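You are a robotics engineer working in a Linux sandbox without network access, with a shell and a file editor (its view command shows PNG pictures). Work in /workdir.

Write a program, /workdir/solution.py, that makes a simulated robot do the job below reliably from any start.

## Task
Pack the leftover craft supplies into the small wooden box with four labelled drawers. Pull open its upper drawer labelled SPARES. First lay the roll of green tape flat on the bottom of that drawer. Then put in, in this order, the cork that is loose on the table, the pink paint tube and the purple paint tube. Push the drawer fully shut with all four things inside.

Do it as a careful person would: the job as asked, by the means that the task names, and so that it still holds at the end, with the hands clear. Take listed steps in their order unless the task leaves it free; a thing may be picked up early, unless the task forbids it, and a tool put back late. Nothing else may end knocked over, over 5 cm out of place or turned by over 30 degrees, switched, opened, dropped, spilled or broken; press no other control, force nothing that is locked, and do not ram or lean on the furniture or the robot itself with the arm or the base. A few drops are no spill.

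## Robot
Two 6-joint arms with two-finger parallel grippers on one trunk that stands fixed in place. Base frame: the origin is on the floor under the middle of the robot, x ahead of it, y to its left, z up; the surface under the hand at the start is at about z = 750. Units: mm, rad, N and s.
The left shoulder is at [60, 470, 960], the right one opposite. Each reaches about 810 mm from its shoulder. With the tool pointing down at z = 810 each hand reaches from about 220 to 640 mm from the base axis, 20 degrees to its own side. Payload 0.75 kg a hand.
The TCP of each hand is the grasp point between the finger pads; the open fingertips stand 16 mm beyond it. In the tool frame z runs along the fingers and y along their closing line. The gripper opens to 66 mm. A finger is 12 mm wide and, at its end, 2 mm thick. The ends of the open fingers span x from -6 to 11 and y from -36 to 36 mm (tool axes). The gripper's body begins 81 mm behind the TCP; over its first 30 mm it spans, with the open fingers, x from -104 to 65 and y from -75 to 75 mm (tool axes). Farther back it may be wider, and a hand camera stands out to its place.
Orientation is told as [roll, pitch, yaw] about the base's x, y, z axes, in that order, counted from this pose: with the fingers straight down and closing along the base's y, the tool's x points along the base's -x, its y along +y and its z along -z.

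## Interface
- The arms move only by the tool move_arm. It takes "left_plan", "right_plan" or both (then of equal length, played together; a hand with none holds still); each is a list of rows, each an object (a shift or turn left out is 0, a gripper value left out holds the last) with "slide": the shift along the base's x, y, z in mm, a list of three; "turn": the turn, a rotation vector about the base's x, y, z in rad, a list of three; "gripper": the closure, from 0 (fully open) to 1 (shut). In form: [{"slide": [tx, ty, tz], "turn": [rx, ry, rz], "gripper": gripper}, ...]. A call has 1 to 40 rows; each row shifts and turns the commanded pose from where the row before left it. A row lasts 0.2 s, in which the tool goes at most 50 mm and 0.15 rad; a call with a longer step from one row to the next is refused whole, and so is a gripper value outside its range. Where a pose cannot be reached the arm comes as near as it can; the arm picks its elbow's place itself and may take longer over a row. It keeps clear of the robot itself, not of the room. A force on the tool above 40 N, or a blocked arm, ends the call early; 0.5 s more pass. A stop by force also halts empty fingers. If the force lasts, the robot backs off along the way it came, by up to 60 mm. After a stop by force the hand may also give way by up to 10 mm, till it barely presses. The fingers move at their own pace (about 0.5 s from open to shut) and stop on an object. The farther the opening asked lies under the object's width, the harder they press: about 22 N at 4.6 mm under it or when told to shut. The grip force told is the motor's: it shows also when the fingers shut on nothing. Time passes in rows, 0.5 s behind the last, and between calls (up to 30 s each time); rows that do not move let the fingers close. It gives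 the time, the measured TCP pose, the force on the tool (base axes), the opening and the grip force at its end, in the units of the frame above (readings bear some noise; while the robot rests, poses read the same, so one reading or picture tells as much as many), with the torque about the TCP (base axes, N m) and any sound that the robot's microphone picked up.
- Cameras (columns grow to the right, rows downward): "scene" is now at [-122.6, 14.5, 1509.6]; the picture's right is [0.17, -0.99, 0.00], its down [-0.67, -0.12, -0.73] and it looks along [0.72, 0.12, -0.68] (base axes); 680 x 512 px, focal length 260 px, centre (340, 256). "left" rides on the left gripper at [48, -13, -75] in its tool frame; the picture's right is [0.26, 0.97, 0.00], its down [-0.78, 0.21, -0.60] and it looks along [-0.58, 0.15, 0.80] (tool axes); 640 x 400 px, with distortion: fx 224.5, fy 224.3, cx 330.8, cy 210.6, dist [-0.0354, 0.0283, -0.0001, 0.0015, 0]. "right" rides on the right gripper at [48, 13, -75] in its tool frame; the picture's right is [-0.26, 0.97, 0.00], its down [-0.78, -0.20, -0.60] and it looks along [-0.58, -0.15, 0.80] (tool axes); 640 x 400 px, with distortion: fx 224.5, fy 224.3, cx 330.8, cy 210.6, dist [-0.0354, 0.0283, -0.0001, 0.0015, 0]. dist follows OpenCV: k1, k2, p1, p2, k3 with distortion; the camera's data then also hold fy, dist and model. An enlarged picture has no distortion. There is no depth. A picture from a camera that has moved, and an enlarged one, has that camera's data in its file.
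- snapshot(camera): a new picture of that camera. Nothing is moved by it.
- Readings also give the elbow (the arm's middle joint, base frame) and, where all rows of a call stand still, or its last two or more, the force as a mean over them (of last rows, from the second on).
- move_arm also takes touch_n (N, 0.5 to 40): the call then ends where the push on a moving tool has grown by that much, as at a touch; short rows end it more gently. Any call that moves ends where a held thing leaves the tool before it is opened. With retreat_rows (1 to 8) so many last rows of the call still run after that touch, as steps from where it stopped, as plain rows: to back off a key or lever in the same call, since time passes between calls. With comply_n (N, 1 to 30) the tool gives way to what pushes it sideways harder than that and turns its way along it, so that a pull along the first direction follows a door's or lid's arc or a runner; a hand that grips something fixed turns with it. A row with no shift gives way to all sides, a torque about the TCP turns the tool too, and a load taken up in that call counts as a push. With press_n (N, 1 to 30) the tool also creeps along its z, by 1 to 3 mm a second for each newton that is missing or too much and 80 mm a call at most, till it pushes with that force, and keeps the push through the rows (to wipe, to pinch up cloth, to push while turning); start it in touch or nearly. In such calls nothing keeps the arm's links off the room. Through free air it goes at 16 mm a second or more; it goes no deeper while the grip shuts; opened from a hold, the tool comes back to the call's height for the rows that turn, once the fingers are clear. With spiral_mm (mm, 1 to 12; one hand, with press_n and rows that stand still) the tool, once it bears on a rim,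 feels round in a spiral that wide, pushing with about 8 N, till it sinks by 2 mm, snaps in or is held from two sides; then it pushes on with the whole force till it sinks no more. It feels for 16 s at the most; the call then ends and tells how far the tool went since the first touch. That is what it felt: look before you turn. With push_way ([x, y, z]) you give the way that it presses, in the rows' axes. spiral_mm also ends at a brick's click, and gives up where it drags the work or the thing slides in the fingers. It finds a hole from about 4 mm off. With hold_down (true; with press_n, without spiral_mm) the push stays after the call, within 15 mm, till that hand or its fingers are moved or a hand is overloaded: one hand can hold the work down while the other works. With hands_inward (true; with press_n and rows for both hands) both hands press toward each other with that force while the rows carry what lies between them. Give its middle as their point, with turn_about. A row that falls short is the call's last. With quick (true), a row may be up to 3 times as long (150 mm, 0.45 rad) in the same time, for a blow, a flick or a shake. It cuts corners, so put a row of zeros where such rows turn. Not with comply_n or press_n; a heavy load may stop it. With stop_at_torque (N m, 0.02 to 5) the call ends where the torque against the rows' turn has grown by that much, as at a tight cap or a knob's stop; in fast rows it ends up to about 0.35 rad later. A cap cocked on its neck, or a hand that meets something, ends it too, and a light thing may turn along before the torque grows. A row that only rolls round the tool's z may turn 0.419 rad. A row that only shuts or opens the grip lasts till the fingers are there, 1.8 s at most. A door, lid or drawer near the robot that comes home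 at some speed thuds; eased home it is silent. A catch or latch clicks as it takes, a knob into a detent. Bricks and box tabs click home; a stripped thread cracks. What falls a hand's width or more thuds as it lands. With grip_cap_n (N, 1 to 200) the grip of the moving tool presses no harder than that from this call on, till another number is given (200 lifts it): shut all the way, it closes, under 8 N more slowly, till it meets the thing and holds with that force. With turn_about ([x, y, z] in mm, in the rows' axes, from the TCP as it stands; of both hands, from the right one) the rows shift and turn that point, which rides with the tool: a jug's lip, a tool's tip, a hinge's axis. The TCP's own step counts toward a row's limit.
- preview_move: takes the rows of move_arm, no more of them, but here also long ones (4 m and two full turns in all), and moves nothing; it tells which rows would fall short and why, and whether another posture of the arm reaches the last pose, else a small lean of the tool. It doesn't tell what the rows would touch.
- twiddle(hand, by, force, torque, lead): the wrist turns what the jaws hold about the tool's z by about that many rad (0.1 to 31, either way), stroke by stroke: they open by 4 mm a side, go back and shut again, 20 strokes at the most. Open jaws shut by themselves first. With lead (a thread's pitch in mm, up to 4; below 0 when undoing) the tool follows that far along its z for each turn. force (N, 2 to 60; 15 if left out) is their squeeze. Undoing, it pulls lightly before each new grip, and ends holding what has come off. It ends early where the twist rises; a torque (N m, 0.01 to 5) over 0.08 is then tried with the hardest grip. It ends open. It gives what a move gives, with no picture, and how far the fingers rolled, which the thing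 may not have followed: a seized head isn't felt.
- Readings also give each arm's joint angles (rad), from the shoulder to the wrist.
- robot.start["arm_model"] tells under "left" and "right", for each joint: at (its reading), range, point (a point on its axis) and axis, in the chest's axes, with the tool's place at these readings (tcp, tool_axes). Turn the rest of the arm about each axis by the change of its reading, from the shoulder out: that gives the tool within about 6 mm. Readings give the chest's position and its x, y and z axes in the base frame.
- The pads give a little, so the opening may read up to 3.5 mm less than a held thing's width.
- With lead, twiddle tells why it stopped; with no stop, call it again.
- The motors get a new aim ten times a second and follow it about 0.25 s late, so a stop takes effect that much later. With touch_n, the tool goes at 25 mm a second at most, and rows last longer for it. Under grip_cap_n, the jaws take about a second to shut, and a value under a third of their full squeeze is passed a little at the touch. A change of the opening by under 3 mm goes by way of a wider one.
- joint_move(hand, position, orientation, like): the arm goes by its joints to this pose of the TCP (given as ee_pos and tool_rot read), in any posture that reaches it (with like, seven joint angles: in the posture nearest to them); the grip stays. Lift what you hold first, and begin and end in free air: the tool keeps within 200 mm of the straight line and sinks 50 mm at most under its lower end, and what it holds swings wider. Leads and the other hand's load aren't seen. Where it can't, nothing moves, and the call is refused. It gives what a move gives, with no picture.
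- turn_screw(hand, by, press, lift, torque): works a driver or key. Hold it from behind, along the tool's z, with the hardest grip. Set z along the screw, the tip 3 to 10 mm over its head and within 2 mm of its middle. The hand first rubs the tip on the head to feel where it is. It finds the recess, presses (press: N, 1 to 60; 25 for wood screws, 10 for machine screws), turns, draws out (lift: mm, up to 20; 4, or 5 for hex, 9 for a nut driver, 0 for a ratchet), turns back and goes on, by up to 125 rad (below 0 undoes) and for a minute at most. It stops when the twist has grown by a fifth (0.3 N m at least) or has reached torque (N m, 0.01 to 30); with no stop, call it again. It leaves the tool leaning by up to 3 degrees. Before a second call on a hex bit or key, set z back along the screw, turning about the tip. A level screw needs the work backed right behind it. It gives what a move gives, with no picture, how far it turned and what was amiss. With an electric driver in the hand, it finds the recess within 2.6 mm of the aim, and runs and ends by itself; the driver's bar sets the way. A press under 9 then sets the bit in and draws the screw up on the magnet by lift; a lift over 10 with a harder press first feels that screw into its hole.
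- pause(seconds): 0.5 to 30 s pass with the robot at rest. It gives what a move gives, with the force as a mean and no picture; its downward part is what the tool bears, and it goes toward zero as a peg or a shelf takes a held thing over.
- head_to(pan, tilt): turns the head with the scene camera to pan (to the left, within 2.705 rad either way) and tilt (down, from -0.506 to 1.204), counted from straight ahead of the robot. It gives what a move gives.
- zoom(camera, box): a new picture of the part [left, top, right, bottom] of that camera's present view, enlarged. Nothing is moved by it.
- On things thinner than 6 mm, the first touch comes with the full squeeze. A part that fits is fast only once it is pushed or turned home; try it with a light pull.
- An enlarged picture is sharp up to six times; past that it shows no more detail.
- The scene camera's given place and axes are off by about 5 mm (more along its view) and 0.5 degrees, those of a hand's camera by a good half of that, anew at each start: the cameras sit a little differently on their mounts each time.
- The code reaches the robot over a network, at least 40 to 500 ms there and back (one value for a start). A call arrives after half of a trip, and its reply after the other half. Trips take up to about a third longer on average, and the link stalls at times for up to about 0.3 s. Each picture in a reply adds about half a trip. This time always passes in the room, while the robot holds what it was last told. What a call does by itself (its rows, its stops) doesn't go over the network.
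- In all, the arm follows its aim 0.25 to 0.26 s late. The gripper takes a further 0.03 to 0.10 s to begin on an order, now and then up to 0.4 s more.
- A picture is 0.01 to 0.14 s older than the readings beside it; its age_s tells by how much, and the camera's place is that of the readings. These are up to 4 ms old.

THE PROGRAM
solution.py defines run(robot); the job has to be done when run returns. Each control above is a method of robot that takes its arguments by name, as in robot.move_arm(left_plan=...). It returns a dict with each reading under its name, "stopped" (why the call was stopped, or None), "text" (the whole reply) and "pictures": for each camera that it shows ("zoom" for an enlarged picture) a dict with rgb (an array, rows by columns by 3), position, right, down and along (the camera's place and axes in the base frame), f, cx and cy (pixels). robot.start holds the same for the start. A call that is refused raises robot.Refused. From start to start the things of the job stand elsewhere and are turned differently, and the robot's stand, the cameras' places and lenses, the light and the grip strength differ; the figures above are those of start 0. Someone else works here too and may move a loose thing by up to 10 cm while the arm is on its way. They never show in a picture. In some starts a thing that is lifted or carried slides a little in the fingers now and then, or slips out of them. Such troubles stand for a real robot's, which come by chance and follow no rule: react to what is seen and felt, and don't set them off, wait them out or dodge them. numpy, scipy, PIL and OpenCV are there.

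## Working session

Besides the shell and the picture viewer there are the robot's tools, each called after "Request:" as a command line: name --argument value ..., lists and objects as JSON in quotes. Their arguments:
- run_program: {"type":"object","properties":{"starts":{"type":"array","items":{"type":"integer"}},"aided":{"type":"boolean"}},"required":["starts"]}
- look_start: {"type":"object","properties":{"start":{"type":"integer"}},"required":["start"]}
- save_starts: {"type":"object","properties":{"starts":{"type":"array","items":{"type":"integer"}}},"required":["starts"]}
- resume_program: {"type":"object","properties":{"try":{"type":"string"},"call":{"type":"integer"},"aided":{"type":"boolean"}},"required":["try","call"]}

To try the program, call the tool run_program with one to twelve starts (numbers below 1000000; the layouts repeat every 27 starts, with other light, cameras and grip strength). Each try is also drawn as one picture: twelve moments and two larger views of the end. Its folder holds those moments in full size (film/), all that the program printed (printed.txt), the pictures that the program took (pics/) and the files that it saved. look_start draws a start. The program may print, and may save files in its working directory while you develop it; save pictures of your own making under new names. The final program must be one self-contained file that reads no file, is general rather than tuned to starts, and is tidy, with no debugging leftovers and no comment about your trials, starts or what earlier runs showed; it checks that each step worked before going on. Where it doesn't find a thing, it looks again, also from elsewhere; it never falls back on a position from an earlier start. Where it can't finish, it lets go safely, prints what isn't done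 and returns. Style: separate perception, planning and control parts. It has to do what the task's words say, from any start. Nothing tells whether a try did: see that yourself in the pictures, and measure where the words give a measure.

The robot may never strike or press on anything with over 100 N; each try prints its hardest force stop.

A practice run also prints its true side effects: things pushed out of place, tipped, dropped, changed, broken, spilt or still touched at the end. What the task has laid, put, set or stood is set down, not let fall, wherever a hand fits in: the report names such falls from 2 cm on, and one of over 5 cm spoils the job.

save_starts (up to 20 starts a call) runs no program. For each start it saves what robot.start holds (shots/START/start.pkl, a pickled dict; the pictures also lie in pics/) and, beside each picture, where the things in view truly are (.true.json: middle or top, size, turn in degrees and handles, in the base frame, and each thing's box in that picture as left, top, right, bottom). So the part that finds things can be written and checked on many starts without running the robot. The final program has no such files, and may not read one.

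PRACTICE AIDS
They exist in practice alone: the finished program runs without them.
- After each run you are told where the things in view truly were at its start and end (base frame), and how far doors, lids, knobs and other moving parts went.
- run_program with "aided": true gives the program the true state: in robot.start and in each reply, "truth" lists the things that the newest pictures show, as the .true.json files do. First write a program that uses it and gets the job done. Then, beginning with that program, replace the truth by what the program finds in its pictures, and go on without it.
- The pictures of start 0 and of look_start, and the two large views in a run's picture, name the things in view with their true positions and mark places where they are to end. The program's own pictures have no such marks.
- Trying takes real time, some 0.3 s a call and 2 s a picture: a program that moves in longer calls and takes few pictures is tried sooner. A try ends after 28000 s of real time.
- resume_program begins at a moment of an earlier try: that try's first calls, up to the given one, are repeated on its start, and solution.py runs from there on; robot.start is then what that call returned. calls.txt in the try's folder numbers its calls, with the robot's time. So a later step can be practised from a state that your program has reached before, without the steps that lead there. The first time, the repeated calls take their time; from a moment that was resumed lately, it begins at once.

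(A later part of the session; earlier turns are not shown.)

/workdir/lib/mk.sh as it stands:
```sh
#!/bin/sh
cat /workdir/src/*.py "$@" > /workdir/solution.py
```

```bash
cd /workdir && cat src/c_vision.py src/d_calibration.py
```

```text
# =================================================================================================
# Perception: pictures and edge fitting
# =================================================================================================

class View:
    """A picture with its lens and the camera's pose.

    Its tones are the logarithms of the brightness, of red over green and of green over blue.
    """

    def __init__(self, picture):
        axes = np.column_stack([picture["right"], picture["down"], picture["along"]])
        self.frame = pose(picture["position"], Rotation.from_matrix(axes).as_matrix())
        self.rgb = np.ascontiguousarray(picture["rgb"])
        self.focal = np.array([picture["f"], picture.get("fy", picture["f"])])
        self.centre = np.array([picture["cx"], picture["cy"]])
        self.dist = np.array(picture["dist"], float) if "dist" in picture else np.zeros(5)
        self.size = np.array(self.rgb.shape[1::-1])
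        self.hidden = np.zeros(self.rgb.shape[:2], np.uint8)
        luma = self.rgb @ np.array([0.35, 0.5, 0.15], np.float32)
        self.light = np.log(cv2.GaussianBlur(luma, (0, 0), 0.7) + 15)
        logs = np.log(cv2.GaussianBlur(self.rgb.astype(np.float32), (0, 0), 0.8) + 12)
        self.tones = np.dstack([self.light, -np.diff(logs, axis=2)])

    def placed(self, frame):
        other = copy.copy(self)
        other.frame = frame
        return other

    def project(self, points):
        """Pixels of points; those beside or behind the camera land far outside the picture."""
        local = (np.asarray(points, float) - self.frame[:3, 3]) @ self.frame[:3, :3]
        depth = np.maximum(local[..., 2], 0.4 * norm(local[..., :2], axis=-1) + 1e-6)
        x, y = local[..., 0] / depth, local[..., 1] / depth
        k1, k2, p1, p2, k3 = self.dist
        r2 = x * x + y * y
        gain = 1 + r2 * (k1 + r2 * (k2 + r2 * k3))
        bent = np.stack([x * gain + 2 * p1 * x * y + p2 * (r2 + 2 * x * x),
                         y * gain + p1 * (r2 + 2 * y * y) + 2 * p2 * x * y], -1)
        return self.centre + self.focal * bent

    def scale_at(self, point):
        """Pixels to the mm at a point."""
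        return self.focal[0] / max((point - self.frame[:3, 3]) @ self.frame[:3, 2], 20)

    def on_level(self, pixel, height):
        """Where the ray through a pixel meets the level plane at that height."""
        flat = ((np.asarray(pixel, float) - self.centre) / self.focal).reshape(1, 1, 2)
        ray = self.frame[:3, :3] @ np.append(cv2.undistortPoints(flat, np.eye(3), self.dist), 1)
        return self.frame[:3, 3] + ray * (height - self.frame[2, 3]) / ray[2]

    def shows(self, pixels, border=4):
        inside = np.all((pixels >= border) & (pixels < self.size - border), axis=-1)
        return inside & (sample(self.hidden, pixels, cv2.INTER_NEAREST) == 0)

    def hide(self, solids, margin=4):
        """Marks the pixels covered by convex solids as telling nothing."""
        cover = np.zeros_like(self.hidden)
        for corners in solids:
            cv2.fillConvexPoly(cover, cv2.convexHull(self.project(corners).astype(np.int32)), 1)
        kernel = np.ones((2 * margin + 1,) * 2, np.uint8)
        self.hidden = self.hidden | cv2.dilate(cover, kernel)

    def hide_around(self, corners):
        """Marks all pixels but those covered by a convex solid as telling nothing."""
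        cover = np.ones_like(self.hidden)
        cv2.fillConvexPoly(cover, cv2.convexHull(self.project(corners).astype(np.int32)), 0)
        self.hidden = self.hidden | cover

    def rectify(self, image, origin, across, down, shape):
        """The image as it lies on a plane, and where on that plane it is known."""
        rows, columns = np.indices(shape)[..., None]
        pixels = self.project(origin + columns * across + rows * down).astype(np.float32)
        return cv2.remap(image, pixels, None, cv2.INTER_LINEAR), self.shows(pixels, 1)


def sample(image, pixels, mode=cv2.INTER_LINEAR):
    table = np.ascontiguousarray(pixels, np.float32).reshape(len(pixels), -1, 2)
    values = cv2.remap(image, table, None, mode, borderMode=cv2.BORDER_REPLICATE)
    return values.reshape(pixels.shape[:-1] + image.shape[2:])


class Outline(namedtuple("Outline", "points along brighter")):
    """Points on edges, each with the edge's direction and the way to its brighter side."""

    @classmethod
    def line(cls, start, end, brighter, spacing=4.0):
        start, end = np.array(start, float), np.array(end, float)
        count = max(2, int(norm(end - start) / spacing))
        points = start + (np.arange(count)[:, None] + 0.5) / count * (end - start)
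        return cls(points, np.tile(unit(end - start), (count, 1)), np.tile(brighter, (count, 1)))

    @classmethod
    def join(cls, outlines):
        return cls(*map(np.concatenate, zip(*outlines)))

    def moved(self, frame):
        rot = frame[:3, :3].T
        return Outline(apply(frame, self.points), self.along @ rot, self.brighter @ rot)

    def seen_by(self, view):
        """Pixels of the points, and unit normals there that point to the brighter side."""
        pixels = view.project(self.points)
        normals = unit((view.project(self.points + self.along) - pixels)[:, ::-1] * [1, -1])
        side = np.sum(normals * (view.project(self.points + self.brighter) - pixels), axis=1)
        return pixels, normals * np.sign(side)[:, None]


def contrast(view, pixels, normals, reach=1.0):
    return (sample(view.light, pixels + normals * reach)
            - sample(view.light, pixels - normals * reach))


def best_shift(view, outline, shifts, reach):
    """The shift of an outline that suits the picture best, and its mean contrast there."""
    normals = outline.seen_by(view)[1]
    pixels = view.project(outline.points + shifts[:, None])
    steps = np.clip(contrast(view, pixels, normals, reach), -0.4, 0.4) * view.shows(pixels)
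    scores = steps.mean(axis=1)
    return shifts[scores.argmax()], scores.max()


Fit = namedtuple("Fit", "frame covariance share")


def fit_camera(view, outline, pivot, spread, radii):
    """Twists a camera about a pivot frame, within a spread, until an outline lies on edges."""
    def moved(change):
        return view.placed(pivot @ twist(change) @ inv(pivot) @ view.frame)

    change = np.zeros(6)
    for radius in radii:
        placed = moved(change)
        pixels, normals = outline.seen_by(placed)
        offsets = np.arange(-radius, radius + 0.1, 0.25)
        profile = contrast(view, pixels[:, None] + normals[:, None] * offsets[:, None],
                           normals[:, None], 0.75)
        peak = profile.argmax(axis=1)
        visible = view.shows(pixels)
        found = visible & (profile.max(axis=1) > 0.06) & (peak > 0) & (peak < len(offsets) - 1)
        if found.sum() < 25:
            return None
        targets = (pixels + normals * offsets[peak][:, None])[found]

        def misfit(change):
            seen = moved(change).project(outline.points[found])
            return np.sum((seen - targets) * normals[found], axis=1) / 0.5

        solved = least_squares(lambda c: np.append(misfit(c), c / spread), change,
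                               loss="soft_l1", x_scale=spread)
        change = solved.x
    matched = np.sum(np.abs(misfit(change)) < 2.5)
    return Fit(moved(change).frame, 4 * inv(solved.jac.T @ solved.jac), matched / visible.sum())


# =================================================================================================
# Perception: the fingers and the chest
# =================================================================================================

def finger_outline(opening):
    lines = []
    for side in (np.array([1, 1, 1]), np.array([1, -1, 1])):
        def at(x, y, z):
            return np.array([x, opening / 2 + y, z]) * side
        lines += [Outline.line(at(0.2, 0, 16), at(6.9, 0, 16), Z, 1.1),
                  Outline.line(at(-2.2, 0.3, 13), at(-14.6, 3.7, -22), -X, 3),
                  Outline.line(at(9.1, 4.4, 12), at(15.4, 16.8, -19), X, 3)]
    return Outline.join(lines)


def find_mount(view, opening):
    """Where a hand camera truly sits in the tool frame, from how it sees the fingers."""
    outline = finger_outline(opening)
    steps = np.arange(-9, 9.1, 1.5)
    shift, _ = best_shift(view, outline, grid(steps, steps, steps), 2.5)
    view = view.placed(shifted(view.frame, -shift))
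    fit = fit_camera(view, outline, view.frame, np.repeat([4, deg(0.2)], 3), (4, 2, 2))
    return fit.frame if fit and fit.share > 0.6 else None


def panel_outline(centre, half_size, sense):
    """The border of a rectangle on the chest's front; with sense 1 it is brighter inside."""
    (y, z), (wide, high) = centre, half_size
    lines = []
    for s in (-1, 1):
        lines += [Outline.line((0, y + s * wide, z - high + 2), (0, y + s * wide, z + high - 2),
                               -s * sense * Y, min(6, high / 3)),
                  Outline.line((0, y - wide + 2, z + s * high), (0, y + wide - 2, z + s * high),
                               -s * sense * Z, 6)]
    return Outline.join(lines)


def drawer_outline(cell):
    return Outline.join([panel_outline(cell, FRONT_HALF, 1),
                         panel_outline(cell + LABEL_SHIFT, LABEL_HALF, 1)])


def chest_outline(without=None):
    cells = [cell for cell in CELLS if without is None or not np.allclose(cell, without)]
    return Outline.join([drawer_outline(cell) for cell in cells]
                        + [panel_outline(cell, CELL_HALF, -1) for cell in cells])


def front_pattern():
    """A sketch of the chest's front at 1 px a mm: dark gaps, light labels and dark knobs."""
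    z, y = np.mgrid[CHEST_HEIGHT:0:-1, CHEST_HALF_WIDTH:-CHEST_HALF_WIDTH:-1]
    pattern = np.zeros(y.shape, np.float32)
    for cell in CELLS:
        for centre, half, tone in ((cell, CELL_HALF, -1), (cell, FRONT_HALF, 0),
                                   (cell + LABEL_SHIFT, LABEL_HALF, 0.35)):
            pattern[(abs(y - centre[0]) < half[0]) & (abs(z - centre[1]) < half[1])] = tone
    return band_pass(pattern, np.ones(pattern.shape, bool))


def band_pass(image, known):
    weight = known.astype(np.float32)

    def blur(sigma):
        return (cv2.GaussianBlur(image * weight, (0, 0), sigma)
                / (cv2.GaussianBlur(weight, (0, 0), sigma) + 1e-3))

    return (blur(1.8) - blur(7)) * weight


def match_front(view, chest, reach_y, reach_z):
    """How far off a supposed pose, in the plane of its front, the chest shows; and how clearly."""
    corner = apply(chest, (0, CHEST_HALF_WIDTH + reach_y, CHEST_HEIGHT + reach_z))
    shape = (CHEST_HEIGHT + 2 * reach_z, 2 * (CHEST_HALF_WIDTH + reach_y))
    flat = band_pass(*view.rectify(view.light, corner, -chest[:3, 1], -Z, shape))
    scores = cv2.matchTemplate(flat, front_pattern(), cv2.TM_CCORR_NORMED)
    row, column = np.unravel_index(scores.argmax(), scores.shape)
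    return chest[:3, 1] * (reach_y - column) + Z * (reach_z - row), scores.max()


def search_chest(view, level, depths, side, reach):
    """The rough pose of the chest on a table at that level, or None."""
    best, best_score = None, 0.25
    for x, yaw in grid(depths, deg(np.arange(-20, 21, 5))):
        guess = flat_pose(x, side, level, yaw)
        shift, score = match_front(view, guess, reach, 30)
        if score > best_score:
            middle = guess[:3, 3] + shift + Z * CHEST_HEIGHT / 2
            foot = view.on_level(view.project(middle), level + CHEST_HEIGHT / 2)
            best, best_score = flat_pose(foot[0], foot[1], level, yaw), score
    return best


def chest_motion(view, cell, guess):
    """The chest's pose near a guess, or None. The drawer in the cell may be out any way."""
    placed = view.placed(inv(guess) @ view.frame)
    placed.hide([box_corners(*Drawer(cell, DRAWER_TRAVEL).box())])
    outline, steps = chest_outline(cell), np.arange(-20, 21.0)
    shift, _ = best_shift(placed, outline, grid(steps, steps, [0]), 2)
    fit = fit_camera(placed.placed(shifted(placed.frame, -shift)), outline, np.eye(4),
                     np.array([10, 10, 0.01, 1e-5, 1e-5, deg(3)]), (6, 3, 2))
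    return view.frame @ inv(fit.frame) if fit and fit.share > 0.6 else None


def drawer_travel(view, cell):
    """How far a drawer is out, by its label, or None. A label lower down can look alike."""
    outline = panel_outline(cell + LABEL_SHIFT, LABEL_HALF, 1)
    matches = [best_shift(view, outline, np.outer(np.arange(low, low + 35, 0.2), -X), 1.2)
               for low in (-5, 30, 65)]
    wanted = max(0.06, 0.7 * max(score for _, score in matches))
    return next((-shift[0] for shift, score in matches if score >= wanted), None)


def lettering(ink):
    """The inked part of a picture, stretched to a standard size."""
    rows, columns = np.nonzero(ink > 0.5 * ink.max())
    word = ink[rows.min():rows.max() + 1, columns.min():columns.max() + 1].astype(np.float32)
    word = cv2.GaussianBlur(cv2.resize(word, (120, 24), interpolation=cv2.INTER_AREA), (0, 0), 1.5)
    return (word - word.mean()) / (word.std() + 1e-6)


def label_likeness(view, cell, word):
    """How much the label of a drawer looks like a word (up to 1)."""
    half = LABEL_HALF - 1.7
    corner = np.append(0, cell + LABEL_SHIFT + half)
    shape = (int(8 * half[1]), int(8 * half[0]))
    label, _ = view.rectify(view.light, corner, -Y / 4, -Z / 4, shape)
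    printed = np.zeros((90, 60 * len(word)), np.uint8)
    cv2.putText(printed, word, (10, 65), cv2.FONT_HERSHEY_SIMPLEX, 2, 255, 7)
    ink = np.maximum(np.percentile(label, 85) - label, 0) + 1e-6
    return float(np.mean(lettering(ink) * lettering(printed)))


# =================================================================================================
# Perception: calibration of the arms
# =================================================================================================

class Calibration:
    """Ties the arms' readings to the world, from hand pictures of the chest.

    The unknowns are the chest's pose in the base frame, and for each arm an offset of every joint
    and a small twist of its camera about the fingertips.
    """

    ARM_SPREAD = np.concatenate([deg([0.6, 0.4, 0.5, 1.6, 1.1, 1.8]), [0.4] * 3, deg([0.25] * 3)])
    SPREAD = np.concatenate([[12, 12, 0.7, deg(2)], ARM_SPREAD, ARM_SPREAD])
    SCATTER = np.diag(np.repeat([0.5, deg(0.12)], 3) ** 2)

    def __init__(self, kinematics, mounts):
        self.kinematics, self.mounts = kinematics, mounts
        self.chest_guess, self.motion = np.eye(4), np.eye(4)
        self.values = np.zeros(len(self.SPREAD))
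        self.sightings = []

    def base(self):
        return inv(self.chest_guess @ flat_pose(*self.values[:4]) @ self.motion)

    def _arm(self, hand):
        return self.values[4:].reshape(2, 2, 6)[HANDS.index(hand)]

    def tool(self, hand, joints):
        return self.base() @ self.kinematics[hand].forward(joints + self._arm(hand)[0])

    def camera(self, hand, joints):
        return self.tool(hand, joints) @ twist(self._arm(hand)[1]) @ self.mounts[hand]

    def joints(self, hand, tool):
        """The joint readings at which the tool truly has that pose."""
        return self.kinematics[hand].inverse(inv(self.base()) @ tool) - self._arm(hand)[0]

    def add(self, hand, joints, fit):
        weight = np.linalg.cholesky(inv(fit.covariance + self.SCATTER)).T
        self.sightings.append((hand, joints, fit.frame, weight))
        self.values = least_squares(self._misfit, self.values, x_scale=self.SPREAD,
                                    loss="soft_l1", f_scale=2).x

    def follow_chest(self, motion):
        """Makes the chest's new pose, told in the world frame so far, the world frame."""
        self.motion = self.motion @ motion
        self.sightings = [(hand, joints, inv(motion) @ seen, weight)
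                          for hand, joints, seen, weight in self.sightings]

    def _misfit(self, values):
        self.values = values
        return np.concatenate([values / self.SPREAD] + [
            weight @ untwist(inv(seen) @ self.camera(hand, joints))
            for hand, joints, seen, weight in self.sightings])
```

```bash
cd /workdir && cat src/e_supplies.py src/g_planning.py
```

```text
# =================================================================================================
# Perception: the supplies
# =================================================================================================

# How a part's tones differ from those around it; None stands for any difference.
GREEN, PALE, PAINTED, LIT = np.float32([[0, -3.5, 0], [0, 0, -4], [0, 1.8, -1.8], [3, 0, -7]])
ANY_TONE = np.array([6, 10, 10], np.float32)
COMPASS = circle(1, 0, 24)[:, :2]


def visible_parts(body, in_shade=False):
    """Convex parts of a body, each with the cue by which its outline shows."""
    first, last = body.sections[[0, -1], 0]
    if body.name == "tape":
        return [(body.loft(99, 32), GREEN), (body.ring(last, 24, 0.66), -GREEN)]
    if body.name == "cork":
        ends = [body.ring(first), body.ring(last)]
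        top = max(ends, key=lambda ring: ring[0, 2])
        return [(np.vstack(ends), None)] + [(top, LIT if in_shade else None)] * body.round
    return [(body.loft(45, 16, span=(first + 14.5, last)), PALE),
            (body.loft(99, 12, span=(first, first + 11)), PALE),
            (body.loft(99, 16, span=(first + 17.5, -4.3)), PAINTED)]


def coloured(view, name):
    """The pixels that may belong to a supply (of a tube, to its painted band)."""
    red, yellow = view.tones[..., 1], view.tones[..., 2]
    if name == "tape":
        return (red < -0.04) & (yellow > 0.15)
    if name == "pink tube":
        return (red > 0.4) & (red < 1.1) & (red + yellow > 0.22) & (yellow < 0.12)
    if name == "purple tube":
        return (red - yellow > 0.35) & (red + yellow < 0.22)
    return (red > 0.1) & (red < 0.8) & (yellow > 0.3) & (yellow < 1.0)


def outline_match(view, parts, frames):
    """For each pose, the shares of the parts' outlines that show as edges, and that are in view."""
    scale = view.scale_at(frames[:, :3, 3].mean(axis=0))
    matched = in_view = total = 0
    for points, cue in parts:
        pixels = view.project(apply(frames, points)).astype(np.float32)
        corners = np.take_along_axis(pixels, (pixels @ COMPASS.T).argmax(axis=1)[..., None], 1)
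        sides = np.roll(corners, -1, axis=1) - corners
        spots = corners[:, :, None] + sides[:, :, None] * (np.arange(5)[:, None] + 0.5) / 5
        outward = unit(sides[:, :, None, ::-1] * [1, -1])
        length = norm(sides, axis=-1)[..., None] / 5
        shown = view.shows(spots) * length
        for reach, weight in ((max(1.2, 0.8 * scale), 0.65), (max(2.5, 2.2 * scale), 0.35)):
            inside, outside, beyond = (sample(view.tones, spots + k * reach * outward)
                                       for k in (-1, 1, 3))
            if cue is None:
                drift = (outside - beyond) * ANY_TONE
                edge = (np.tanh(norm((inside - outside) * ANY_TONE - drift, axis=-1))
                        - 0.4 * np.tanh(norm(drift, axis=-1) / 2))
            else:
                edge = np.tanh((inside - outside) @ cue)
            matched = matched + weight * np.sum(edge * shown, axis=(1, 2))
        in_view, total = in_view + shown.sum(axis=(1, 2)), total + 5 * length.sum(axis=(1, 2))
    return matched / total, in_view / total


Found = namedtuple("Found", "thing quality in_view")


def fit_thing(views, thing, pivot, reach, drawer=None):
    """Twists a thing about a pivot frame, by up to reach (six numbers), to suit the views.

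    With a drawer, the thing is taken to lie in it or on it, and not within its walls.
    """
    parts, reach = visible_parts(thing.body, drawer is not None), np.array(reach, float)
    free = np.flatnonzero(reach)

    def frames(shares):
        change = np.zeros((shares.shape[1], 6))
        change[:, free] = shares.T * reach[free]
        return pivot @ twist(change) @ inv(pivot) @ thing.frame

    def match(shares):
        return np.mean([outline_match(view, parts, frames(shares)) for view in views], axis=0)

    def cost(shares):
        matched, in_view = match(shares)
        depth = drawer.intrusion(apply(frames(shares), thing.body.points[::3])) if drawer else 0
        return 100 * (0.25 * in_view - matched) + 2 * np.maximum(depth - 2, 0)

    best = minimise(cost, [(-1, 1)] * len(free), 30 * len(free), 6 * len(free) + 8)[0][:, None]
    matched, in_view = match(best)[:, 0]
    return Found(Thing(thing.body, frames(best)[0]), matched / max(in_view, 0.05), in_view)


def cork_likeness(view, thing):
    """How well the shading suits a cork on wood: paler where it faces up, dark at its foot."""
    body, rot = thing.body, thing.frame[:3, :3] @ thing.body.posture
    first, last = body.sections[[0, -1], 0]
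    side = body.loft(6, 12, span=(first + 3, last - 3))
    points = apply(thing.frame, np.vstack([side, body.ring(first, 12, 0.5), body.ring(last, 12, 0.5)]))
    normals = np.vstack([np.tile(circle(1, 0, 12), (len(side) // 12, 1)), [-Z] * 12, [Z] * 12]) @ rot.T
    sight = unit(view.frame[:3, 3] - points)
    seen = (np.sum(normals * sight, axis=1) > 0.3) & view.shows(view.project(points))
    pixels = view.project(thing.points)
    around = pixels[(pixels @ COMPASS.T).argmax(axis=0)] + 7 * view.scale_at(points[0]) * COMPASS
    around = around[view.shows(around)]
    if seen.sum() < 8 or len(around) < 8:
        return 0.0
    up = np.clip(normals[seen, 2:], 0, 1)
    upright = np.array([-1.05, 0.1, 0.08]) + np.outer(points[seen, 2] - points[:, 2].min(), 0.031 * X)
    expected = up * (0, -0.04, -0.12) + (1 - up) * upright
    outside = sample(view.tones, around)
    wood = np.median(outside, axis=0)

    def agreement(errors):
        return np.mean(np.exp(-np.sum((errors / (0.35, 0.12, 0.12)) ** 2, axis=1)))

    inside = sample(view.tones, view.project(points[seen])) - wood
    return agreement(outside - wood) * agreement(inside - expected)


def cork_spots(view, scale, sense):
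    """Pixels of cork-sized patches that are lighter (sense 1) or darker than what is around."""
    def blur(image, sigma):
        return cv2.GaussianBlur(image.astype(np.float32), (0, 0), sigma * scale)

    known, wooden, size = view.hidden == 0, coloured(view, "cork"), int(24 * scale) | 1
    bold = sense * (blur(view.light, 3.5) - blur(view.light * known, 14) / (blur(known, 14) + 1e-6))
    bold *= (blur(wooden, 3.5) > 0.85) * (blur(known, 3.5) > 0.95)
    if sense < 0:
        bold *= blur(wooden | ~known, 14) ** 4
    rows, columns = np.nonzero((bold == cv2.dilate(bold, np.ones((size, size)))) & (bold > 0.08))
    return np.column_stack([columns, rows])[np.argsort(-bold[rows, columns])]


def spots_of(view, name, scale, in_shade=False):
    """Pixels around which a supply may be, the likeliest first."""
    if name == "cork":
        return cork_spots(view, scale, 1 if in_shade else -1)
    size = int(5 * scale) | 1
    mask = np.uint8(coloured(view, name) & (view.hidden == 0))
    mask = cv2.morphologyEx(mask, cv2.MORPH_CLOSE, np.ones((size, size)))
    _, _, stats, _ = cv2.connectedComponentsWithStats(mask)
    blobs = stats[1:][stats[1:, 4] > 40 * scale ** 2]
    blobs = blobs[np.argsort(-blobs[:, 4])]
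    return blobs[:, :2] + blobs[:, 2:4] / 2


def fit_level(view, body, pixel, level):
    """Fits a body that rests on a level to what shows around a pixel."""
    pivot = pose(view.on_level(pixel, level + body.height))
    reach = 8 if body.band else 18
    return fit_thing([view], Thing(body, pivot @ pose(X * body.band)), pivot,
                     (reach, reach, 0, 0, 0, 0 if body.round else 3.6))


def best_of(matches):
    return max(filter(None, matches), key=lambda match: match.quality, default=None)


def search_level(view, name, level, allowed):
    """The best match for a supply that rests on a level, where allowed(point) holds."""
    spots = spots_of(view, name, view.scale_at(view.on_level(view.centre, level)))
    matches = []
    for pixel in [pixel for pixel in spots if allowed(view.on_level(pixel, level))][:8]:
        for body in SUPPLIES[name]:
            found = fit_level(view, body, pixel, level)
            shading = min(1, 4 * cork_likeness(view, found.thing)) if name == "cork" else 1
            matches.append(found._replace(quality=found.quality * found.in_view * shading))
    return best_of(matches)


def search_drawer(views, name, drawer):
    """The best match for a supply that lies anyhow in a drawer; the first view is from above."""
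    body, view, level = SUPPLIES[name][0], views[0], drawer.floor + 25
    matches = []
    for pixel in spots_of(view, name, view.scale_at(drawer.mouth.mean(axis=0) - Z * 35), True)[:2]:
        spot = view.on_level(pixel, level + body.height)
        slant = turn(np.cross(Z, unit(view.frame[:3, 3] - spot)))
        rot = np.eye(3) if body.round else fit_level(view, body, pixel, level).thing.frame[:3, :3]
        for yaw, roll in [(0, 0)] if body.round else grid((0, np.pi), (0, np.pi / 2)):
            start = pose(spot, rot @ turn(Z * yaw) @ turn(X * roll)) @ pose(X * body.band)
            found = fit_thing(views, Thing(body, start), pose(spot, slant @ rot),
                              (12, 12, 42, 0.85, 0.85, 0 if body.round else 0.4), drawer)
            matches.append(found._replace(quality=found.quality * np.sqrt(found.in_view)))
    return best_of(matches)


def sticks_out(view, thing, drawer):
    """Whether a tube reaches above the rim; what does is lit like the top of the chest."""
    ends = thing.points[thing.points[:, 2] > drawer.rim]
    top = grid((10, 20, 30), drawer.cell[0] + np.array([-20, 0, 20]), [CHEST_HEIGHT])
    return len(ends) > 0 and (np.percentile(sample(view.light, view.project(ends)), 85)
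                              > np.median(sample(view.light, view.project(top))) - 0.2)


def seen_in_hand(view, held):
    """How a thing lies in the fingers: as it did, unless it clearly shows to have slid."""
    stayed = fit_thing([view], held, pose(PAD), (2, 2, 2, 0.05, 0.08, 0.05))
    slid = fit_thing([view], held, pose(PAD), (14, 2, 14, 0.05, 0.6, 0.05))
    clearly = slid.quality > max(0.55, stayed.quality + 0.14) and slid.in_view > 0.3
    return slid.thing if clearly else held


def clutter(view):
    """Points of the table that the picture shows covered by something other than wood."""
    points = grid(np.arange(-480, 280, 2.0), np.arange(-680, 680, 2.0), [0])
    pixels = view.project(points).reshape(-1, 680, 2)
    odd = np.any(np.abs(sample(view.tones, pixels)[..., 1:] - (0.32, 0.58)) > 0.27, axis=-1)
    odd = cv2.morphologyEx(np.uint8(odd & view.shows(pixels)), cv2.MORPH_OPEN, np.ones((5, 5)))
    return points[odd.ravel() > 0]


# =================================================================================================
# Planning
# =================================================================================================

def carried(frames, points):
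    """apply() in single precision, laid out so that each coordinate is quick to reach."""
    ends = np.vstack([points.T, np.ones(len(points))]).astype(np.float32)
    return np.swapaxes(frames[..., :3, :].astype(np.float32) @ ends, -1, -2)


def shortfall(value, wanted):
    return np.maximum(wanted - value, 0) ** 2


class Room:
    """What a hand must keep clear of: the chest, its drawer, and what lies about."""

    CORNER, CELL, SHAPE = np.array([-500.0, -700.0]), 2.0, (400, 700)
    CLUTTER_HEIGHT = 30

    def __init__(self, drawer, loose, packed, covered):
        packed = [thing.moved(drawer.frame) for thing in packed]
        self.drawer = drawer
        self.tape = next((thing for thing in packed if thing.body.hole), None)
        heights = np.zeros((2,) + self.SHAPE, np.float32)
        heights[1] = drawer.floor
        heights[self._index(covered)] = self.CLUTTER_HEIGHT
        for thing in loose + packed:
            points = apply(thing.frame, thing.body.filling())
            np.maximum.at(heights, self._index(points), points[:, 2])
        self.heights = np.stack([cv2.dilate(layer, np.ones((size, size)))
                                 for layer, size in zip(heights, (5, 3))])

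    def _index(self, points):
        return (self.drawer.bears(points).astype(int),) + tuple(
            np.clip((points[..., k] - self.CORNER[k]) / self.CELL, 0, self.SHAPE[k] - 1).astype(int)
            for k in (0, 1))

    def ground(self, points):
        """The height of what lies under the points."""
        return self.heights[self._index(points)]

    def wall_distance(self, points):
        """Distance from the chest, its knobs and the drawer, all taken as solid."""
        return np.min([box_distance(points, *box)
                       for box in [CHEST_BOX, self.drawer.box()] + self.drawer.knobs()], axis=0)

    def entry_distance(self, points):
        """Distance from the walls for what may only be in the drawer or above it."""
        low, high = self.drawer.box(DRAWER_WALL)
        over_rim = np.minimum(points[..., 2] - self.drawer.rim, box_distance(points, *CHEST_BOX))
        under_top = -box_distance(points, low - Z * 50, high + Z * 6)
        in_mouth = -box_distance(points, low - Z * 50, (0, high[1], 999))
        return np.maximum(over_rim, np.maximum(under_top, in_mouth))

    def clearance(self, paths, points, entering=False, ground_margin=0.0):
        """The least clearance of points along paths; the ground may come closer by a margin."""
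        points = carried(paths, points)
        walls = self.entry_distance(points) if entering else self.wall_distance(points)
        above = points[..., 2] - self.ground(points) + ground_margin
        return np.minimum(walls, above).min(axis=(0, -1))

    def resting_level(self, body, middles):
        """The level on which a thing comes to rest; only the tape bears a tube steadily."""
        level = np.full(len(middles), self.drawer.floor)
        if self.tape and not body.round:
            distance = norm(middles[:, :2] - self.tape.middle[:2], axis=-1)
            level += 2 * self.tape.body.height * np.clip((33 - distance) / 8, 0, 1)
        return level


# A grasp is the pose of a thing in the tool frame. A way leads out of a place, by the mm of rise.
Pick = namedtuple("Pick", "frame grasp cost")
Place = namedtuple("Place", "tool way clearance fall cost")
Plan = namedtuple("Plan", "hand thing grasp aside cost")


def first_of(batch):
    return type(batch)(*(field[0] for field in batch))


class Planner:
    """Finds poses for one hand that are in reach and keep clear of the room."""

    CLEARANCE, EASY_SPAN, APPROACH, ENTRY = 7.0, 574.0, 55.0, 85.0
    HOPELESS = 50
    PICK_BOUNDS = [(-4, 4), (-deg(58), deg(58)), (0, 1), (0, 1)]

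    def __init__(self, hand, calibration, room):
        self.hand, self.calibration, self.room = hand, calibration, room
        self.kinematics = calibration.kinematics[hand]
        self.shoulder = apply(calibration.base(), self.kinematics.shoulder)
        trunk = calibration.base()[:2, 3]
        self.handy = trunk - 330 * unit(trunk)

    def _reach(self, tools):
        return apply(tools, -Z * self.kinematics.hand) - self.shoulder

    def _strain(self, tools):
        """A cost for poses near the end of the arm's reach or of a joint's range."""
        joints = self.calibration.joints(self.hand, tools)
        low, high = self.kinematics.limits.T
        slack = np.minimum(np.minimum(joints - low, high - joints).min(-1), joints[..., 4])
        return (shortfall(self.EASY_SPAN, norm(self._reach(tools), axis=-1)) / 8
                + 400 * shortfall(slack, 0.3))

    def within_reach(self, tool):
        """The pose, drawn back toward the shoulder as far as its reach requires."""
        reach = self._reach(tool)
        outward = reach * [1, 1, 0]
        excess = norm(outward) - np.sqrt((self.EASY_SPAN - 8) ** 2 - reach[2] ** 2)
        return shifted(tool, -unit(outward) * max(excess, 0))

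    def heading_to(self, point):
        return np.arctan2(*(point - self.shoulder)[1::-1])

    def route(self, start, target, load, step):
        """Poses of a way over the table, for a hand whose fingers and load are these points."""
        points = np.vstack([load, HOUSING])
        ends = np.stack([start, target])
        wanted = min(20, self.room.clearance(ends[:, None], points)[0] - 1)

        def over(level, back):
            stops = [self.within_reach(shifted(end, (-back, 0, max(0, level - end[2, 3]))))
                     for end in ends]
            stops = [start, shifted(start, -X * back)] + stops + [target]
            return np.concatenate([self._swing(a, b, step) for a, b in zip(stops, stops[1:])])

        def cost(path):
            return len(path) + shortfall(self.room.clearance(path[:, None], points)[0], wanted)

        return min((over(level, back) for level in (125, 175, 225, 275) for back in (0, 70)),
                   key=cost)

    def _swing(self, start, end, step):
        first, last = self.calibration.joints(self.hand, np.stack([start, end]))
        travel = np.abs(last - first) * [600, 600, 450, 250, 250, 250]
        count = int(np.ceil(max(norm(travel[3:]), norm(end[:3, 3] - start[:3, 3])) / step - 0.01))
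        return self.calibration.tool(self.hand, np.linspace(first, last, count + 1))[1:]

    def knob_grip(self):
        """The tool's pose for holding the knob, and its cost over the drawer's whole travel."""
        drawer = self.room.drawer
        rot = tool_rotation(0, deg([55, 62, 69, 76]), 0)
        tools = pose(drawer.knob - rot @ PAD, rot)
        ends = pose(np.outer([drawer.out, drawer.out - DRAWER_TRAVEL], X))[:, None] @ tools
        cost = (self._strain(ends).max(axis=0) + np.arange(len(rot))
                + norm(self._reach(ends[0]), axis=-1) / 30)
        return tools[cost.argmin()], cost.min()

    def _approach_cost(self, body, tools, entering=False):
        path = tools @ pose(np.outer([0, 0.4, 1], -Z * self.APPROACH))[:, None]
        fingers = finger_points(body.gape)
        clearance = np.minimum(self.room.clearance(path, fingers, entering, self.CLEARANCE),
                               self.room.clearance(path, HOUSING))
        return 2 * shortfall(clearance, self.CLEARANCE) + self._strain(tools)

    def _pick(self, thing, flip, variables):
        """The variables are the yaw (of a round thing), the lean, and where it is pinched."""
        yaw, lean, along, height = variables
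        body = thing.body
        rot = tool_rotation(0, lean, flip * np.pi)
        tip_drop = -(rot[:, 2] @ (finger_edges(0)[0, 0] - PAD).T).min(axis=-1)
        level = np.interp(height, (0, 1), body.tip_heights) + tip_drop - body.height
        spot = body.pinch[0] + np.outer(along, body.pinch[1] - body.pinch[0])
        tools = pose(np.column_stack([spot, level]) - rot @ PAD, rot)
        frames = thing.frame @ pose(rot=turn(np.outer(yaw * body.round, Z)))
        cost = (self._approach_cost(body, frames @ tools, self.room.drawer.bears(thing.middle))
                + 3 * lean ** 2 + height + (1 - along) ** 2)
        return Pick(frames, inv(tools), cost)

    def _place(self, body, grasp, variables):
        """The variables are the place, yaw and tilt, the gap to the ground and the way's slant."""
        x, y, yaw, roll, pitch, gap, slant_x, slant_y = variables
        room = self.room
        rot = Rotation.from_euler("ZYX", np.column_stack([yaw, pitch, roll])).as_matrix()
        frames = pose(np.column_stack([x, y, 0 * x + room.drawer.rim]), rot)
        points = carried(frames, body.points)
        frames[:, 2, 3] += gap - (points[..., 2] - room.ground(points)).min(axis=-1)
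        fall = frames[:, 2, 3] - body.height - room.resting_level(body, frames[:, :3, 3])
        headroom = room.drawer.rim - apply(frames, body.points)[..., 2].max(axis=-1)
        way = np.column_stack([slant_x, slant_y, 1 + 0 * x])
        rises = np.array([0, 0.1, 0.2, 0.32, 0.45, 0.6, 0.8, 1]) * self.ENTRY
        path = pose(rises[:, None, None] * way) @ frames
        tools = path @ inv(grasp)
        clearance = np.min([
            room.clearance(path, body.points, True, self.CLEARANCE),
            room.clearance(tools[[0, 1, 2, 4]], finger_points(body.loose), True, 4),
            room.clearance(tools[[0, 3]], HOUSING)], axis=0)
        sideways = np.sum(way * tools[0, :, :3, 1], axis=-1)
        cost = (shortfall(clearance, self.CLEARANCE) + 0.03 * fall ** 2 + 0.05 * gap ** 2
                + shortfall(headroom, 6) / 2 + self._strain(tools[[0, -1]]).max(axis=0)
                + 12 * sideways ** 2 + 8 * (roll ** 2 + pitch ** 2) + slant_x ** 2 + slant_y ** 2)
        return Place(tools[0], way, clearance, fall, cost)

    def _place_bounds(self, body):
        """The cork goes into the tape's hole, where it leaves the most room for the tubes."""
        low, high = self.room.drawer.box(DRAWER_WALL + 10)
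        if body.name == "cork" and self.room.tape:
            low, high = self.room.tape.middle - 2, self.room.tape.middle + 2
        roll, pitch = deg((28, 20) if body.round else (55, 35))
        return [(low[0], high[0]), (low[1], high[1]), (-4, 4), (-roll, roll), (-pitch, pitch),
                (1.5, 18), (-1.1, 0.5), (-0.8, 0.8)]

    def place(self, held):
        """The best place in the drawer for a thing that is held so."""
        tries = [minimise(lambda variables: self._place(*held, variables).cost,
                          self._place_bounds(held.body), 80, 70, seed) for seed in range(3)]
        return first_of(self._place(*held, min(tries, key=lambda t: t[1])[0][:, None]))

    def into_drawer(self, thing, flip, seed):
        """A grasp that suits both the pick and some place in the drawer."""
        def cost(variables):
            pick = self._pick(thing, flip, variables[:4])
            return pick.cost + self._place(thing.body, pick.grasp, variables[4:]).cost

        best, total = minimise(cost, self.PICK_BOUNDS + self._place_bounds(thing.body), 96, 90, seed)
        pick = first_of(self._pick(thing, flip, best[:4, None]))
        return Plan(self.hand, Thing(thing.body, pick.frame), pick.grasp, None, total)

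    def _spot(self, body, grasp, variables):
        """The variables are a place and a yaw on the table, between the robot and the chest."""
        x, y, yaw = variables
        frames = pose(np.column_stack([x, y, 0 * x + body.height]), turn(np.outer(yaw, Z)))
        around = circle(norm(body.points, axis=1).max() + 20, 0)
        crowded = sum(np.mean(self.room.ground(carried(frames, points)) > 1, axis=-1)
                      for points in (around, body.points))
        return frames, (self._approach_cost(body, frames @ inv(grasp)) + 200 * crowded
                        + norm(frames[:, :2, 3] - self.handy, axis=-1) / 25
                        + 3 * yaw ** 2 * (not body.round))

    def _spot_bounds(self):
        x, y = self.handy
        return [(x - 30, x + 70), (y - 160, y + 160), (-4, 4)]

    def spot(self, held):
        """A free place on the table for a thing that is held so."""
        best, _ = minimise(lambda variables: self._spot(*held, variables)[1],
                           self._spot_bounds(), 60, 40)
        return self._spot(*held, best[:, None])[0][0]

    def aside(self, thing, flip):
        """A grasp that suits both the pick and some free place on the table."""
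        def cost(variables):
            pick = self._pick(thing, flip, variables[:4])
            return pick.cost + self._spot(thing.body, pick.grasp, variables[4:])[1]

        best, total = minimise(cost, self.PICK_BOUNDS + self._spot_bounds(), 84, 60)
        pick = first_of(self._pick(thing, flip, best[:4, None]))
        spot = self._spot(thing.body, pick.grasp, best[4:, None])[0][0]
        return Plan(self.hand, Thing(thing.body, pick.frame), pick.grasp, spot, total)

    def can_reach(self, thing):
        return norm(thing.middle - self.shoulder) < self.EASY_SPAN + 190


def plan_move(planners, thing):
    """The plan for a loose thing: into the drawer, or first to a handier place; or None."""
    def direct(thing, seeds):
        return min((planner.into_drawer(thing, flip, seed) for planner in planners
                    if planner.can_reach(thing) for flip in (0, 1) for seed in seeds),
                   key=lambda plan: plan.cost, default=Plan(None, thing, None, None, np.inf))

    best = direct(thing, [0])
    if best.cost > 10:
        best = min(best, direct(thing, [1, 2]), key=lambda plan: plan.cost)
    if best.cost > 22:
        detour = plan_aside(planners, thing)
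        if detour and direct(Thing(thing.body, detour.aside), [0, 1]).cost + 10 < best.cost:
            return detour
    return best if best.cost < Planner.HOPELESS else None


def plan_aside(planners, thing):
    plans = [planner.aside(thing, flip) for planner in planners
             if planner.can_reach(thing) for flip in (0, 1)]
    return min((plan for plan in plans if plan.cost < Planner.HOPELESS),
               key=lambda plan: plan.cost, default=None)


def drawer_stages(start, end):
    """Stops on a drawer's way: a short last stage, and short ones before it when going in."""
    near = end + np.clip((start - end) / 2, -8, 8)
    count = int(np.ceil((start - near) / 22)) if end < start else 1
    return [*np.linspace(start, near, count + 1)[1:], end]
```

```bash
cd /workdir && lib/mk.sh lib/trace.py && python -c "import solution" && cat lib/dev.py && ls runs | tail -8
```

```text
import glob,sys,pickle,json
_src=''.join(open(f).read() for f in sorted(glob.glob('/workdir/src/*.py')))
open('/tmp/joined.py','w').write(_src)
exec(compile(_src,'/tmp/joined.py','exec'))
np.set_printoptions(precision=2,suppress=True,linewidth=220)
def load(f):
    p=json.load(open(f+'.json')); p={k:(np.array(v) if isinstance(v,list) else v) for k,v in p.items()}
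    p['rgb']=cv2.imread(f+'.png')[:,:,::-1].copy(); return p
def wr(f,im): cv2.imwrite(f,np.ascontiguousarray(im[:,:,::-1]))
def tile(ims,nc):
    H=max(i.shape[0] for i in ims); W=max(i.shape[1] for i in ims); b=[]
    for i in ims:
        c=np.zeros((H,W,3),np.uint8); c[:i.shape[0],:i.shape[1]]=i if i.ndim==3 else i[...,None]; b.append(c)
    while len(b)%nc: b.append(b[0]*0)
    return np.vstack([np.hstack(b[k:k+nc]) for k in range(0,len(b),nc)])
def gridim(im,res,step,a0=0,b0=0,sa=1,sb=1):
    im=im.copy(); o=im.copy()
    for k in range(0,int(im.shape[1]/res)+1,step):
        cv2.line(o,(int(k*res),0),(int(k*res),im.shape[0]),(0,255,255),1); cv2.putText(im,str(a0+sa*k),(int(k*res)+1,12),0,.38,(255,255,255),1)
    for k in range(0,int(im.shape[0]/res)+1,step):
        cv2.line(o,(0,int(k*res)),(im.shape[1],int(k*res)),(0,255,255),1); cv2.putText(im,str(b0+sb*k),(1,int(k*res)-2),0,.38,(255,255,255),1)
    return cv2.addWeighted(im,.75,o,.25,0)
def reading(rd,h): return pose(rd[h+'_ee_pos'],Rotation.from_euler('xyz',rd[h+'_tool_rot']).as_matrix()@TOOL_DOWN)

def nominal(cx,cy):
    s=pickle.load(open('/workdir/shots/0/start.pkl','rb'))
    K={h:Kinematics(s['arm_model'][h],np.array(s['chest position'])) for h in HANDS}
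    c=Calibration(K,None); c.chest_guess=flat_pose(cx-70,cy,750,0); return c
def overlay(v,things,box=None,sc=1,cols=((0,255,255),(0,0,255),(255,255,255),(255,0,0))):
    im=cv2.resize(v.rgb,None,fx=sc,fy=sc,interpolation=cv2.INTER_CUBIC)
    hid=cv2.resize(v.hidden,None,fx=sc,fy=sc,interpolation=cv2.INTER_NEAREST)>0; im[hid]=im[hid]*.6+np.array([0,0,60])
    for t,c in zip(things,cols*3):
        if t is None: continue
        for P,_ in visible_parts(t.body):
            px=(v.project(apply(t.frame,P))+.5)*sc-.5
            cv2.polylines(im,[np.round(cv2.convexHull(px.astype(np.float32))*16).astype(np.int32)],True,c,1,cv2.LINE_AA,4)
    return im if box is None else im[max(0,int(box[1]*sc)):int(box[3]*sc),max(0,int(box[0]*sc)):int(box[2]*sc)]
def crop(v,things,P,mm=60,out=300):
    u,w=v.project(P); r=mm*v.scale_at(np.array(P,float)); sc=max(1,round(out/2/r,1))
    im=overlay(v,things,None,sc); M=np.array([[out/2/r/sc,0,out/2-(u+.5)*out/2/r],[0,out/2/r/sc,out/2-(w+.5)*out/2/r]])
    return cv2.warpAffine(im,M,(out,out))
def label(im,t): cv2.putText(im,t,(3,14),0,.45,(0,0,0),3); cv2.putText(im,t,(3,14),0,.45,(255,255,255),1); return im
def view_of(e):
    p=dict(e['pic']); p['rgb']=cv2.imdecode(e['rgb'],1); return View(p).placed(e['frame'])
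def thing_of(s): return None if s is None else Thing(SUPPLIES[s[0]][s[1]],s[2])
TN={'tape':'insulating tape','cork':'bottle cork','pink tube':'pink paint tube','purple tube':'purple paint tube'}
def true_at(truth,name):
    d={t['name']:t for t in (truth or [])}
    if TN[name] not in d: return None
    return np.array(d[TN[name]]['centre'],float)
def chest_true(truth):
    d={t['name']:t for t in truth}; c=np.array(d['spares drawer']['centre'],float); return np.array([c[0]-64+d['spares drawer']['now'],c[1]+51,750])
014_start24
014_start26
014_start4
014_start6
015_start10
015_start12
015_start23
015_start8
```

Request:
run_program --starts '[8,10,23,12]' --aided true

```text
start 8: the program ran to its end; ended at 2178 s after 926 calls; force stops 0; side effects: none; picture: runs/016_start8/film.png
truly, at the start (base frame, mm): spares drawer middle [544.0, -1.0, 867.0], slid to 0.0 (shut 0.0, open 95.0); insulating tape middle [326.0, 160.0, 759.0], turned 12.0 degrees; bottle cork middle [414.0, 161.0, 766.0], turned 160.0 degrees; pink paint tube middle [434.0, -149.0, 754.0], turned -90.0 degrees; purple paint tube middle [403.0, -240.0, 755.0], turned -90.0 degrees; tubes drawer middle [544.0, 101.0, 867.0], slid to 0.0 (shut 0.0, open 95.0); pink paint tube cap middle [390.0, -149.0, 757.0], turned -90.0 degrees; purple paint tube cap middle [359.0, -240.0, 758.0], turned -90.0 degrees; mini drawer chest middle [550.0, 50.0, 835.0], turned -90.0 degrees; corks drawer middle [544.0, 101.0, 785.0], slid to 0.0 (shut 0.0, open 95.0); kitchen scale tare button middle [472.0, 270.0, 769.0], slid to -0.0 (shut 0.0, open 2.0); sticks drawer middle [544.0, -1.0, 785.0], slid to 0.0 (shut 0.0, open 95.0)
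truly, at the end (base frame, mm): spares drawer middle [457.0, 1.0, 867.0], slid to 91.8 (shut 0.0, open 95.0); insulating tape middle [432.0, -3.0, 854.0], turned -111.0 degrees; mini spares top [458.0, 1.0, 844.0], turned -90.0 degrees; bottle cork middle [432.0, -8.0, 862.0], turned 90.0 degrees; pink paint tube middle [474.0, -25.0, 861.0], turned -79.0 degrees; purple paint tube middle [487.0, -1.0, 860.0], turned 13.0 degrees; yellow sand jar middle [575.0, -385.0, 789.0], turned -98.0 degrees; yellow sand jar lid middle [495.0, -325.0, 755.0], turned -90.0 degrees; plate middle [604.0, -593.0, 761.0], turned -90.0 degrees
truly, parts that move: spares drawer slides from 0 (shut) to 95 (open) mm: 0 at the start, 0 to 95 on the way, 91.8 at the end; tubes drawer slides from 0 (shut) to 95 (open) mm: 0 at the start, 0 to 0.1 on the way, 0.1 at the end; corks drawer slides from 0 (shut) to 95 (open) mm: 0 at the start, 0 to 0 on the way, 0 at the end; kitchen scale tare button slides from 0 (shut) to 2 (open) mm: -0 at the start, -0 to -0 on the way, -0 at the end; sticks drawer slides from 0 (shut) to 95 (open) mm: 0 at the start, 0 to 0 on the way, 0 at the end; dial turns from 0 (shut) to 355 (open) degrees: 0 at the start, 0 to 0 on the way, 0 at the end
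looking again: the purple tube does not fit in as it is held
Stopped, as there were too many setbacks. Not done: the drawer is not shut
real 3322 s, cpu 683 s

start 10: the program ran to its end; ended at 409 s after 195 calls; force stops 0; side effects: none; picture: runs/016_start10/film.png
truly, at the start (base frame, mm): spares drawer middle [644.0, -1.0, 867.0], slid to 0.0 (shut 0.0, open 95.0); insulating tape middle [338.0, 231.0, 759.0], turned -48.0 degrees; bottle cork middle [495.0, 52.0, 766.0], turned 125.0 degrees; pink paint tube middle [534.0, -149.0, 754.0], turned -90.0 degrees; purple paint tube middle [504.0, -240.0, 755.0], turned -90.0 degrees; purple paint tube cap middle [459.0, -240.0, 758.0], turned -90.0 degrees; pink paint tube cap middle [490.0, -149.0, 757.0], turned -90.0 degrees; tubes drawer middle [644.0, 101.0, 867.0], slid to 0.0 (shut 0.0, open 95.0)
truly, at the end (base frame, mm): spares drawer middle [644.0, 0.0, 867.0], slid to -0.0 (shut 0.0, open 95.0); insulating tape middle [633.0, -4.0, 854.0], turned -25.0 degrees; bottle cork middle [626.0, -4.0, 861.0], turned 88.0 degrees; pink paint tube middle [654.0, 23.0, 867.0], turned -80.0 degrees; purple paint tube middle [662.0, 6.0, 869.0], turned -93.0 degrees
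truly, parts that move: spares drawer slides from 0 (shut) to 95 (open) mm: 0 at the start, 0 to 92.9 on the way, -0 at the end; tubes drawer slides from 0 (shut) to 95 (open) mm: 0 at the start, 0 to 0 on the way, 0 at the end; kitchen scale tare button slides from 0 (shut) to 2 (open) mm: -0 at the start, -0 to -0 on the way, -0 at the end; small-tools drawer slides from 0 (shut) to 320 (open) mm: 0 at the start, 0 to 0 on the way, 0 at the end; corks drawer slides from 0 (shut) to 95 (open) mm: 0 at the start, 0 to 0 on the way, 0 at the end; sticks drawer slides from 0 (shut) to 95 (open) mm: 0 at the start, 0 to 0.1 on the way, 0.1 at the end; dial turns from 0 (shut) to 355 (open) degrees: 0 at the start, 0 to 0 on the way, 0 at the end; paper drawer slides from 0 (shut) to 320 (open) mm: 0 at the start, 0 to 0 on the way, 0 at the end
Done: all four things are in the drawer, and it is shut.
real 620 s, cpu 94 s

start 23: the program ran to its end; ended at 546 s after 244 calls; force stops 0; side effects: none; picture: runs/016_start23/film.png
truly, at the start (base frame, mm): spares drawer middle [644.0, 49.0, 867.0], slid to 0.0 (shut 0.0, open 95.0); insulating tape middle [317.0, 260.0, 759.0], turned 172.0 degrees; bottle cork middle [396.0, 234.0, 766.0], turned 126.0 degrees; pink paint tube middle [534.0, -99.0, 754.0], turned -90.0 degrees; purple paint tube middle [504.0, -190.0, 755.0], turned -90.0 degrees; purple paint tube cap middle [459.0, -190.0, 758.0], turned -90.0 degrees; pink paint tube cap middle [490.0, -99.0, 757.0], turned -90.0 degrees
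truly, at the end (base frame, mm): spares drawer middle [547.0, 52.0, 867.0], slid to 94.4 (shut 0.0, open 95.0); insulating tape middle [536.0, 48.0, 854.0], turned 174.0 degrees; mini spares top [548.0, 52.0, 844.0], turned -91.0 degrees; bottle cork middle [537.0, 52.0, 860.0], turned 101.0 degrees; pink paint tube middle [551.0, 26.0, 867.0], turned -92.0 degrees; purple paint tube middle [562.0, 27.0, 876.0], turned -90.0 degrees
truly, parts that move: spares drawer slides from 0 (shut) to 95 (open) mm: 0 at the start, 0 to 95 on the way, 94.4 at the end; tubes drawer slides from 0 (shut) to 95 (open) mm: 0 at the start, 0 to 0 on the way, 0 at the end; small-tools drawer slides from 0 (shut) to 320 (open) mm: 0 at the start, 0 to 0 on the way, 0 at the end; kitchen scale tare button slides from 0 (shut) to 2 (open) mm: -0 at the start, -0 to -0 on the way, -0 at the end; corks drawer slides from 0 (shut) to 95 (open) mm: 0 at the start, 0 to 0 on the way, 0 at the end; sticks drawer slides from 0 (shut) to 95 (open) mm: 0 at the start, 0 to 0 on the way, 0 at the end; dial turns from 0 (shut) to 355 (open) degrees: 0 at the start, 0 to 0 on the way, 0 at the end; paper drawer slides from 0 (shut) to 320 (open) mm: 0 at the start, 0 to 0 on the way, 0 at the end
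Stopped, as the purple tube is out of reach. Not done: the purple tube is not in the drawer; the drawer is not shut
real 830 s, cpu 145 s

start 12: the program ran to its end; ended at 490 s after 221 calls; force stops 0; side effects: none; picture: runs/016_start12/film.png
truly, at the start (base frame, mm): spares drawer middle [594.0, -51.0, 867.0], slid to 0.0 (shut 0.0, open 95.0); insulating tape middle [346.0, 140.0, 759.0], turned 162.0 degrees; mini spares top [595.0, -51.0, 844.0], turned -90.0 degrees; bottle cork middle [361.0, 238.0, 766.0], turned -3.0 degrees; pink paint tube middle [484.0, -199.0, 754.0], turned -90.0 degrees; purple paint tube middle [453.0, -290.0, 755.0], turned -90.0 degrees; pink paint tube cap middle [440.0, -199.0, 757.0], turned -90.0 degrees; purple paint tube cap middle [409.0, -290.0, 758.0], turned -90.0 degrees; tubes drawer middle [594.0, 51.0, 867.0], slid to 0.0 (shut 0.0, open 95.0); kitchen scale tare button middle [522.0, 220.0, 769.0], slid to -0.0 (shut 0.0, open 2.0); mini drawer chest middle [600.0, 0.0, 835.0], turned -90.0 degrees
truly, at the end (base frame, mm): spares drawer middle [595.0, -51.0, 867.0], slid to 0.0 (shut 0.0, open 95.0); insulating tape middle [572.0, -47.0, 854.0], turned -172.0 degrees; mini spares top [596.0, -51.0, 844.0], turned -90.0 degrees; bottle cork middle [574.0, -46.0, 861.0], turned -82.0 degrees; pink paint tube middle [607.0, -62.0, 867.0], turned -89.0 degrees; purple paint tube middle [607.0, -20.0, 862.0], turned 99.0 degrees; yellow sand jar lid middle [545.0, -375.0, 755.0], turned -90.0 degrees; yellow sand jar middle [625.0, -435.0, 789.0], turned -98.0 degrees
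truly, parts that move: spares drawer slides from 0 (shut) to 95 (open) mm: 0 at the start, 0 to 93.8 on the way, 0 at the end; tubes drawer slides from 0 (shut) to 95 (open) mm: 0 at the start, 0 to 0.2 on the way, 0.2 at the end; kitchen scale tare button slides from 0 (shut) to 2 (open) mm: -0 at the start, -0 to -0 on the way, -0 at the end; corks drawer slides from 0 (shut) to 95 (open) mm: 0 at the start, 0 to 0.1 on the way, 0.1 at the end; sticks drawer slides from 0 (shut) to 95 (open) mm: 0 at the start, 0 to 0 on the way, 0 at the end; dial turns from 0 (shut) to 355 (open) degrees: 0 at the start, 0 to 0 on the way, 0 at the end
Done: all four things are in the drawer, and it is shut.
real 744 s, cpu 107 s
```

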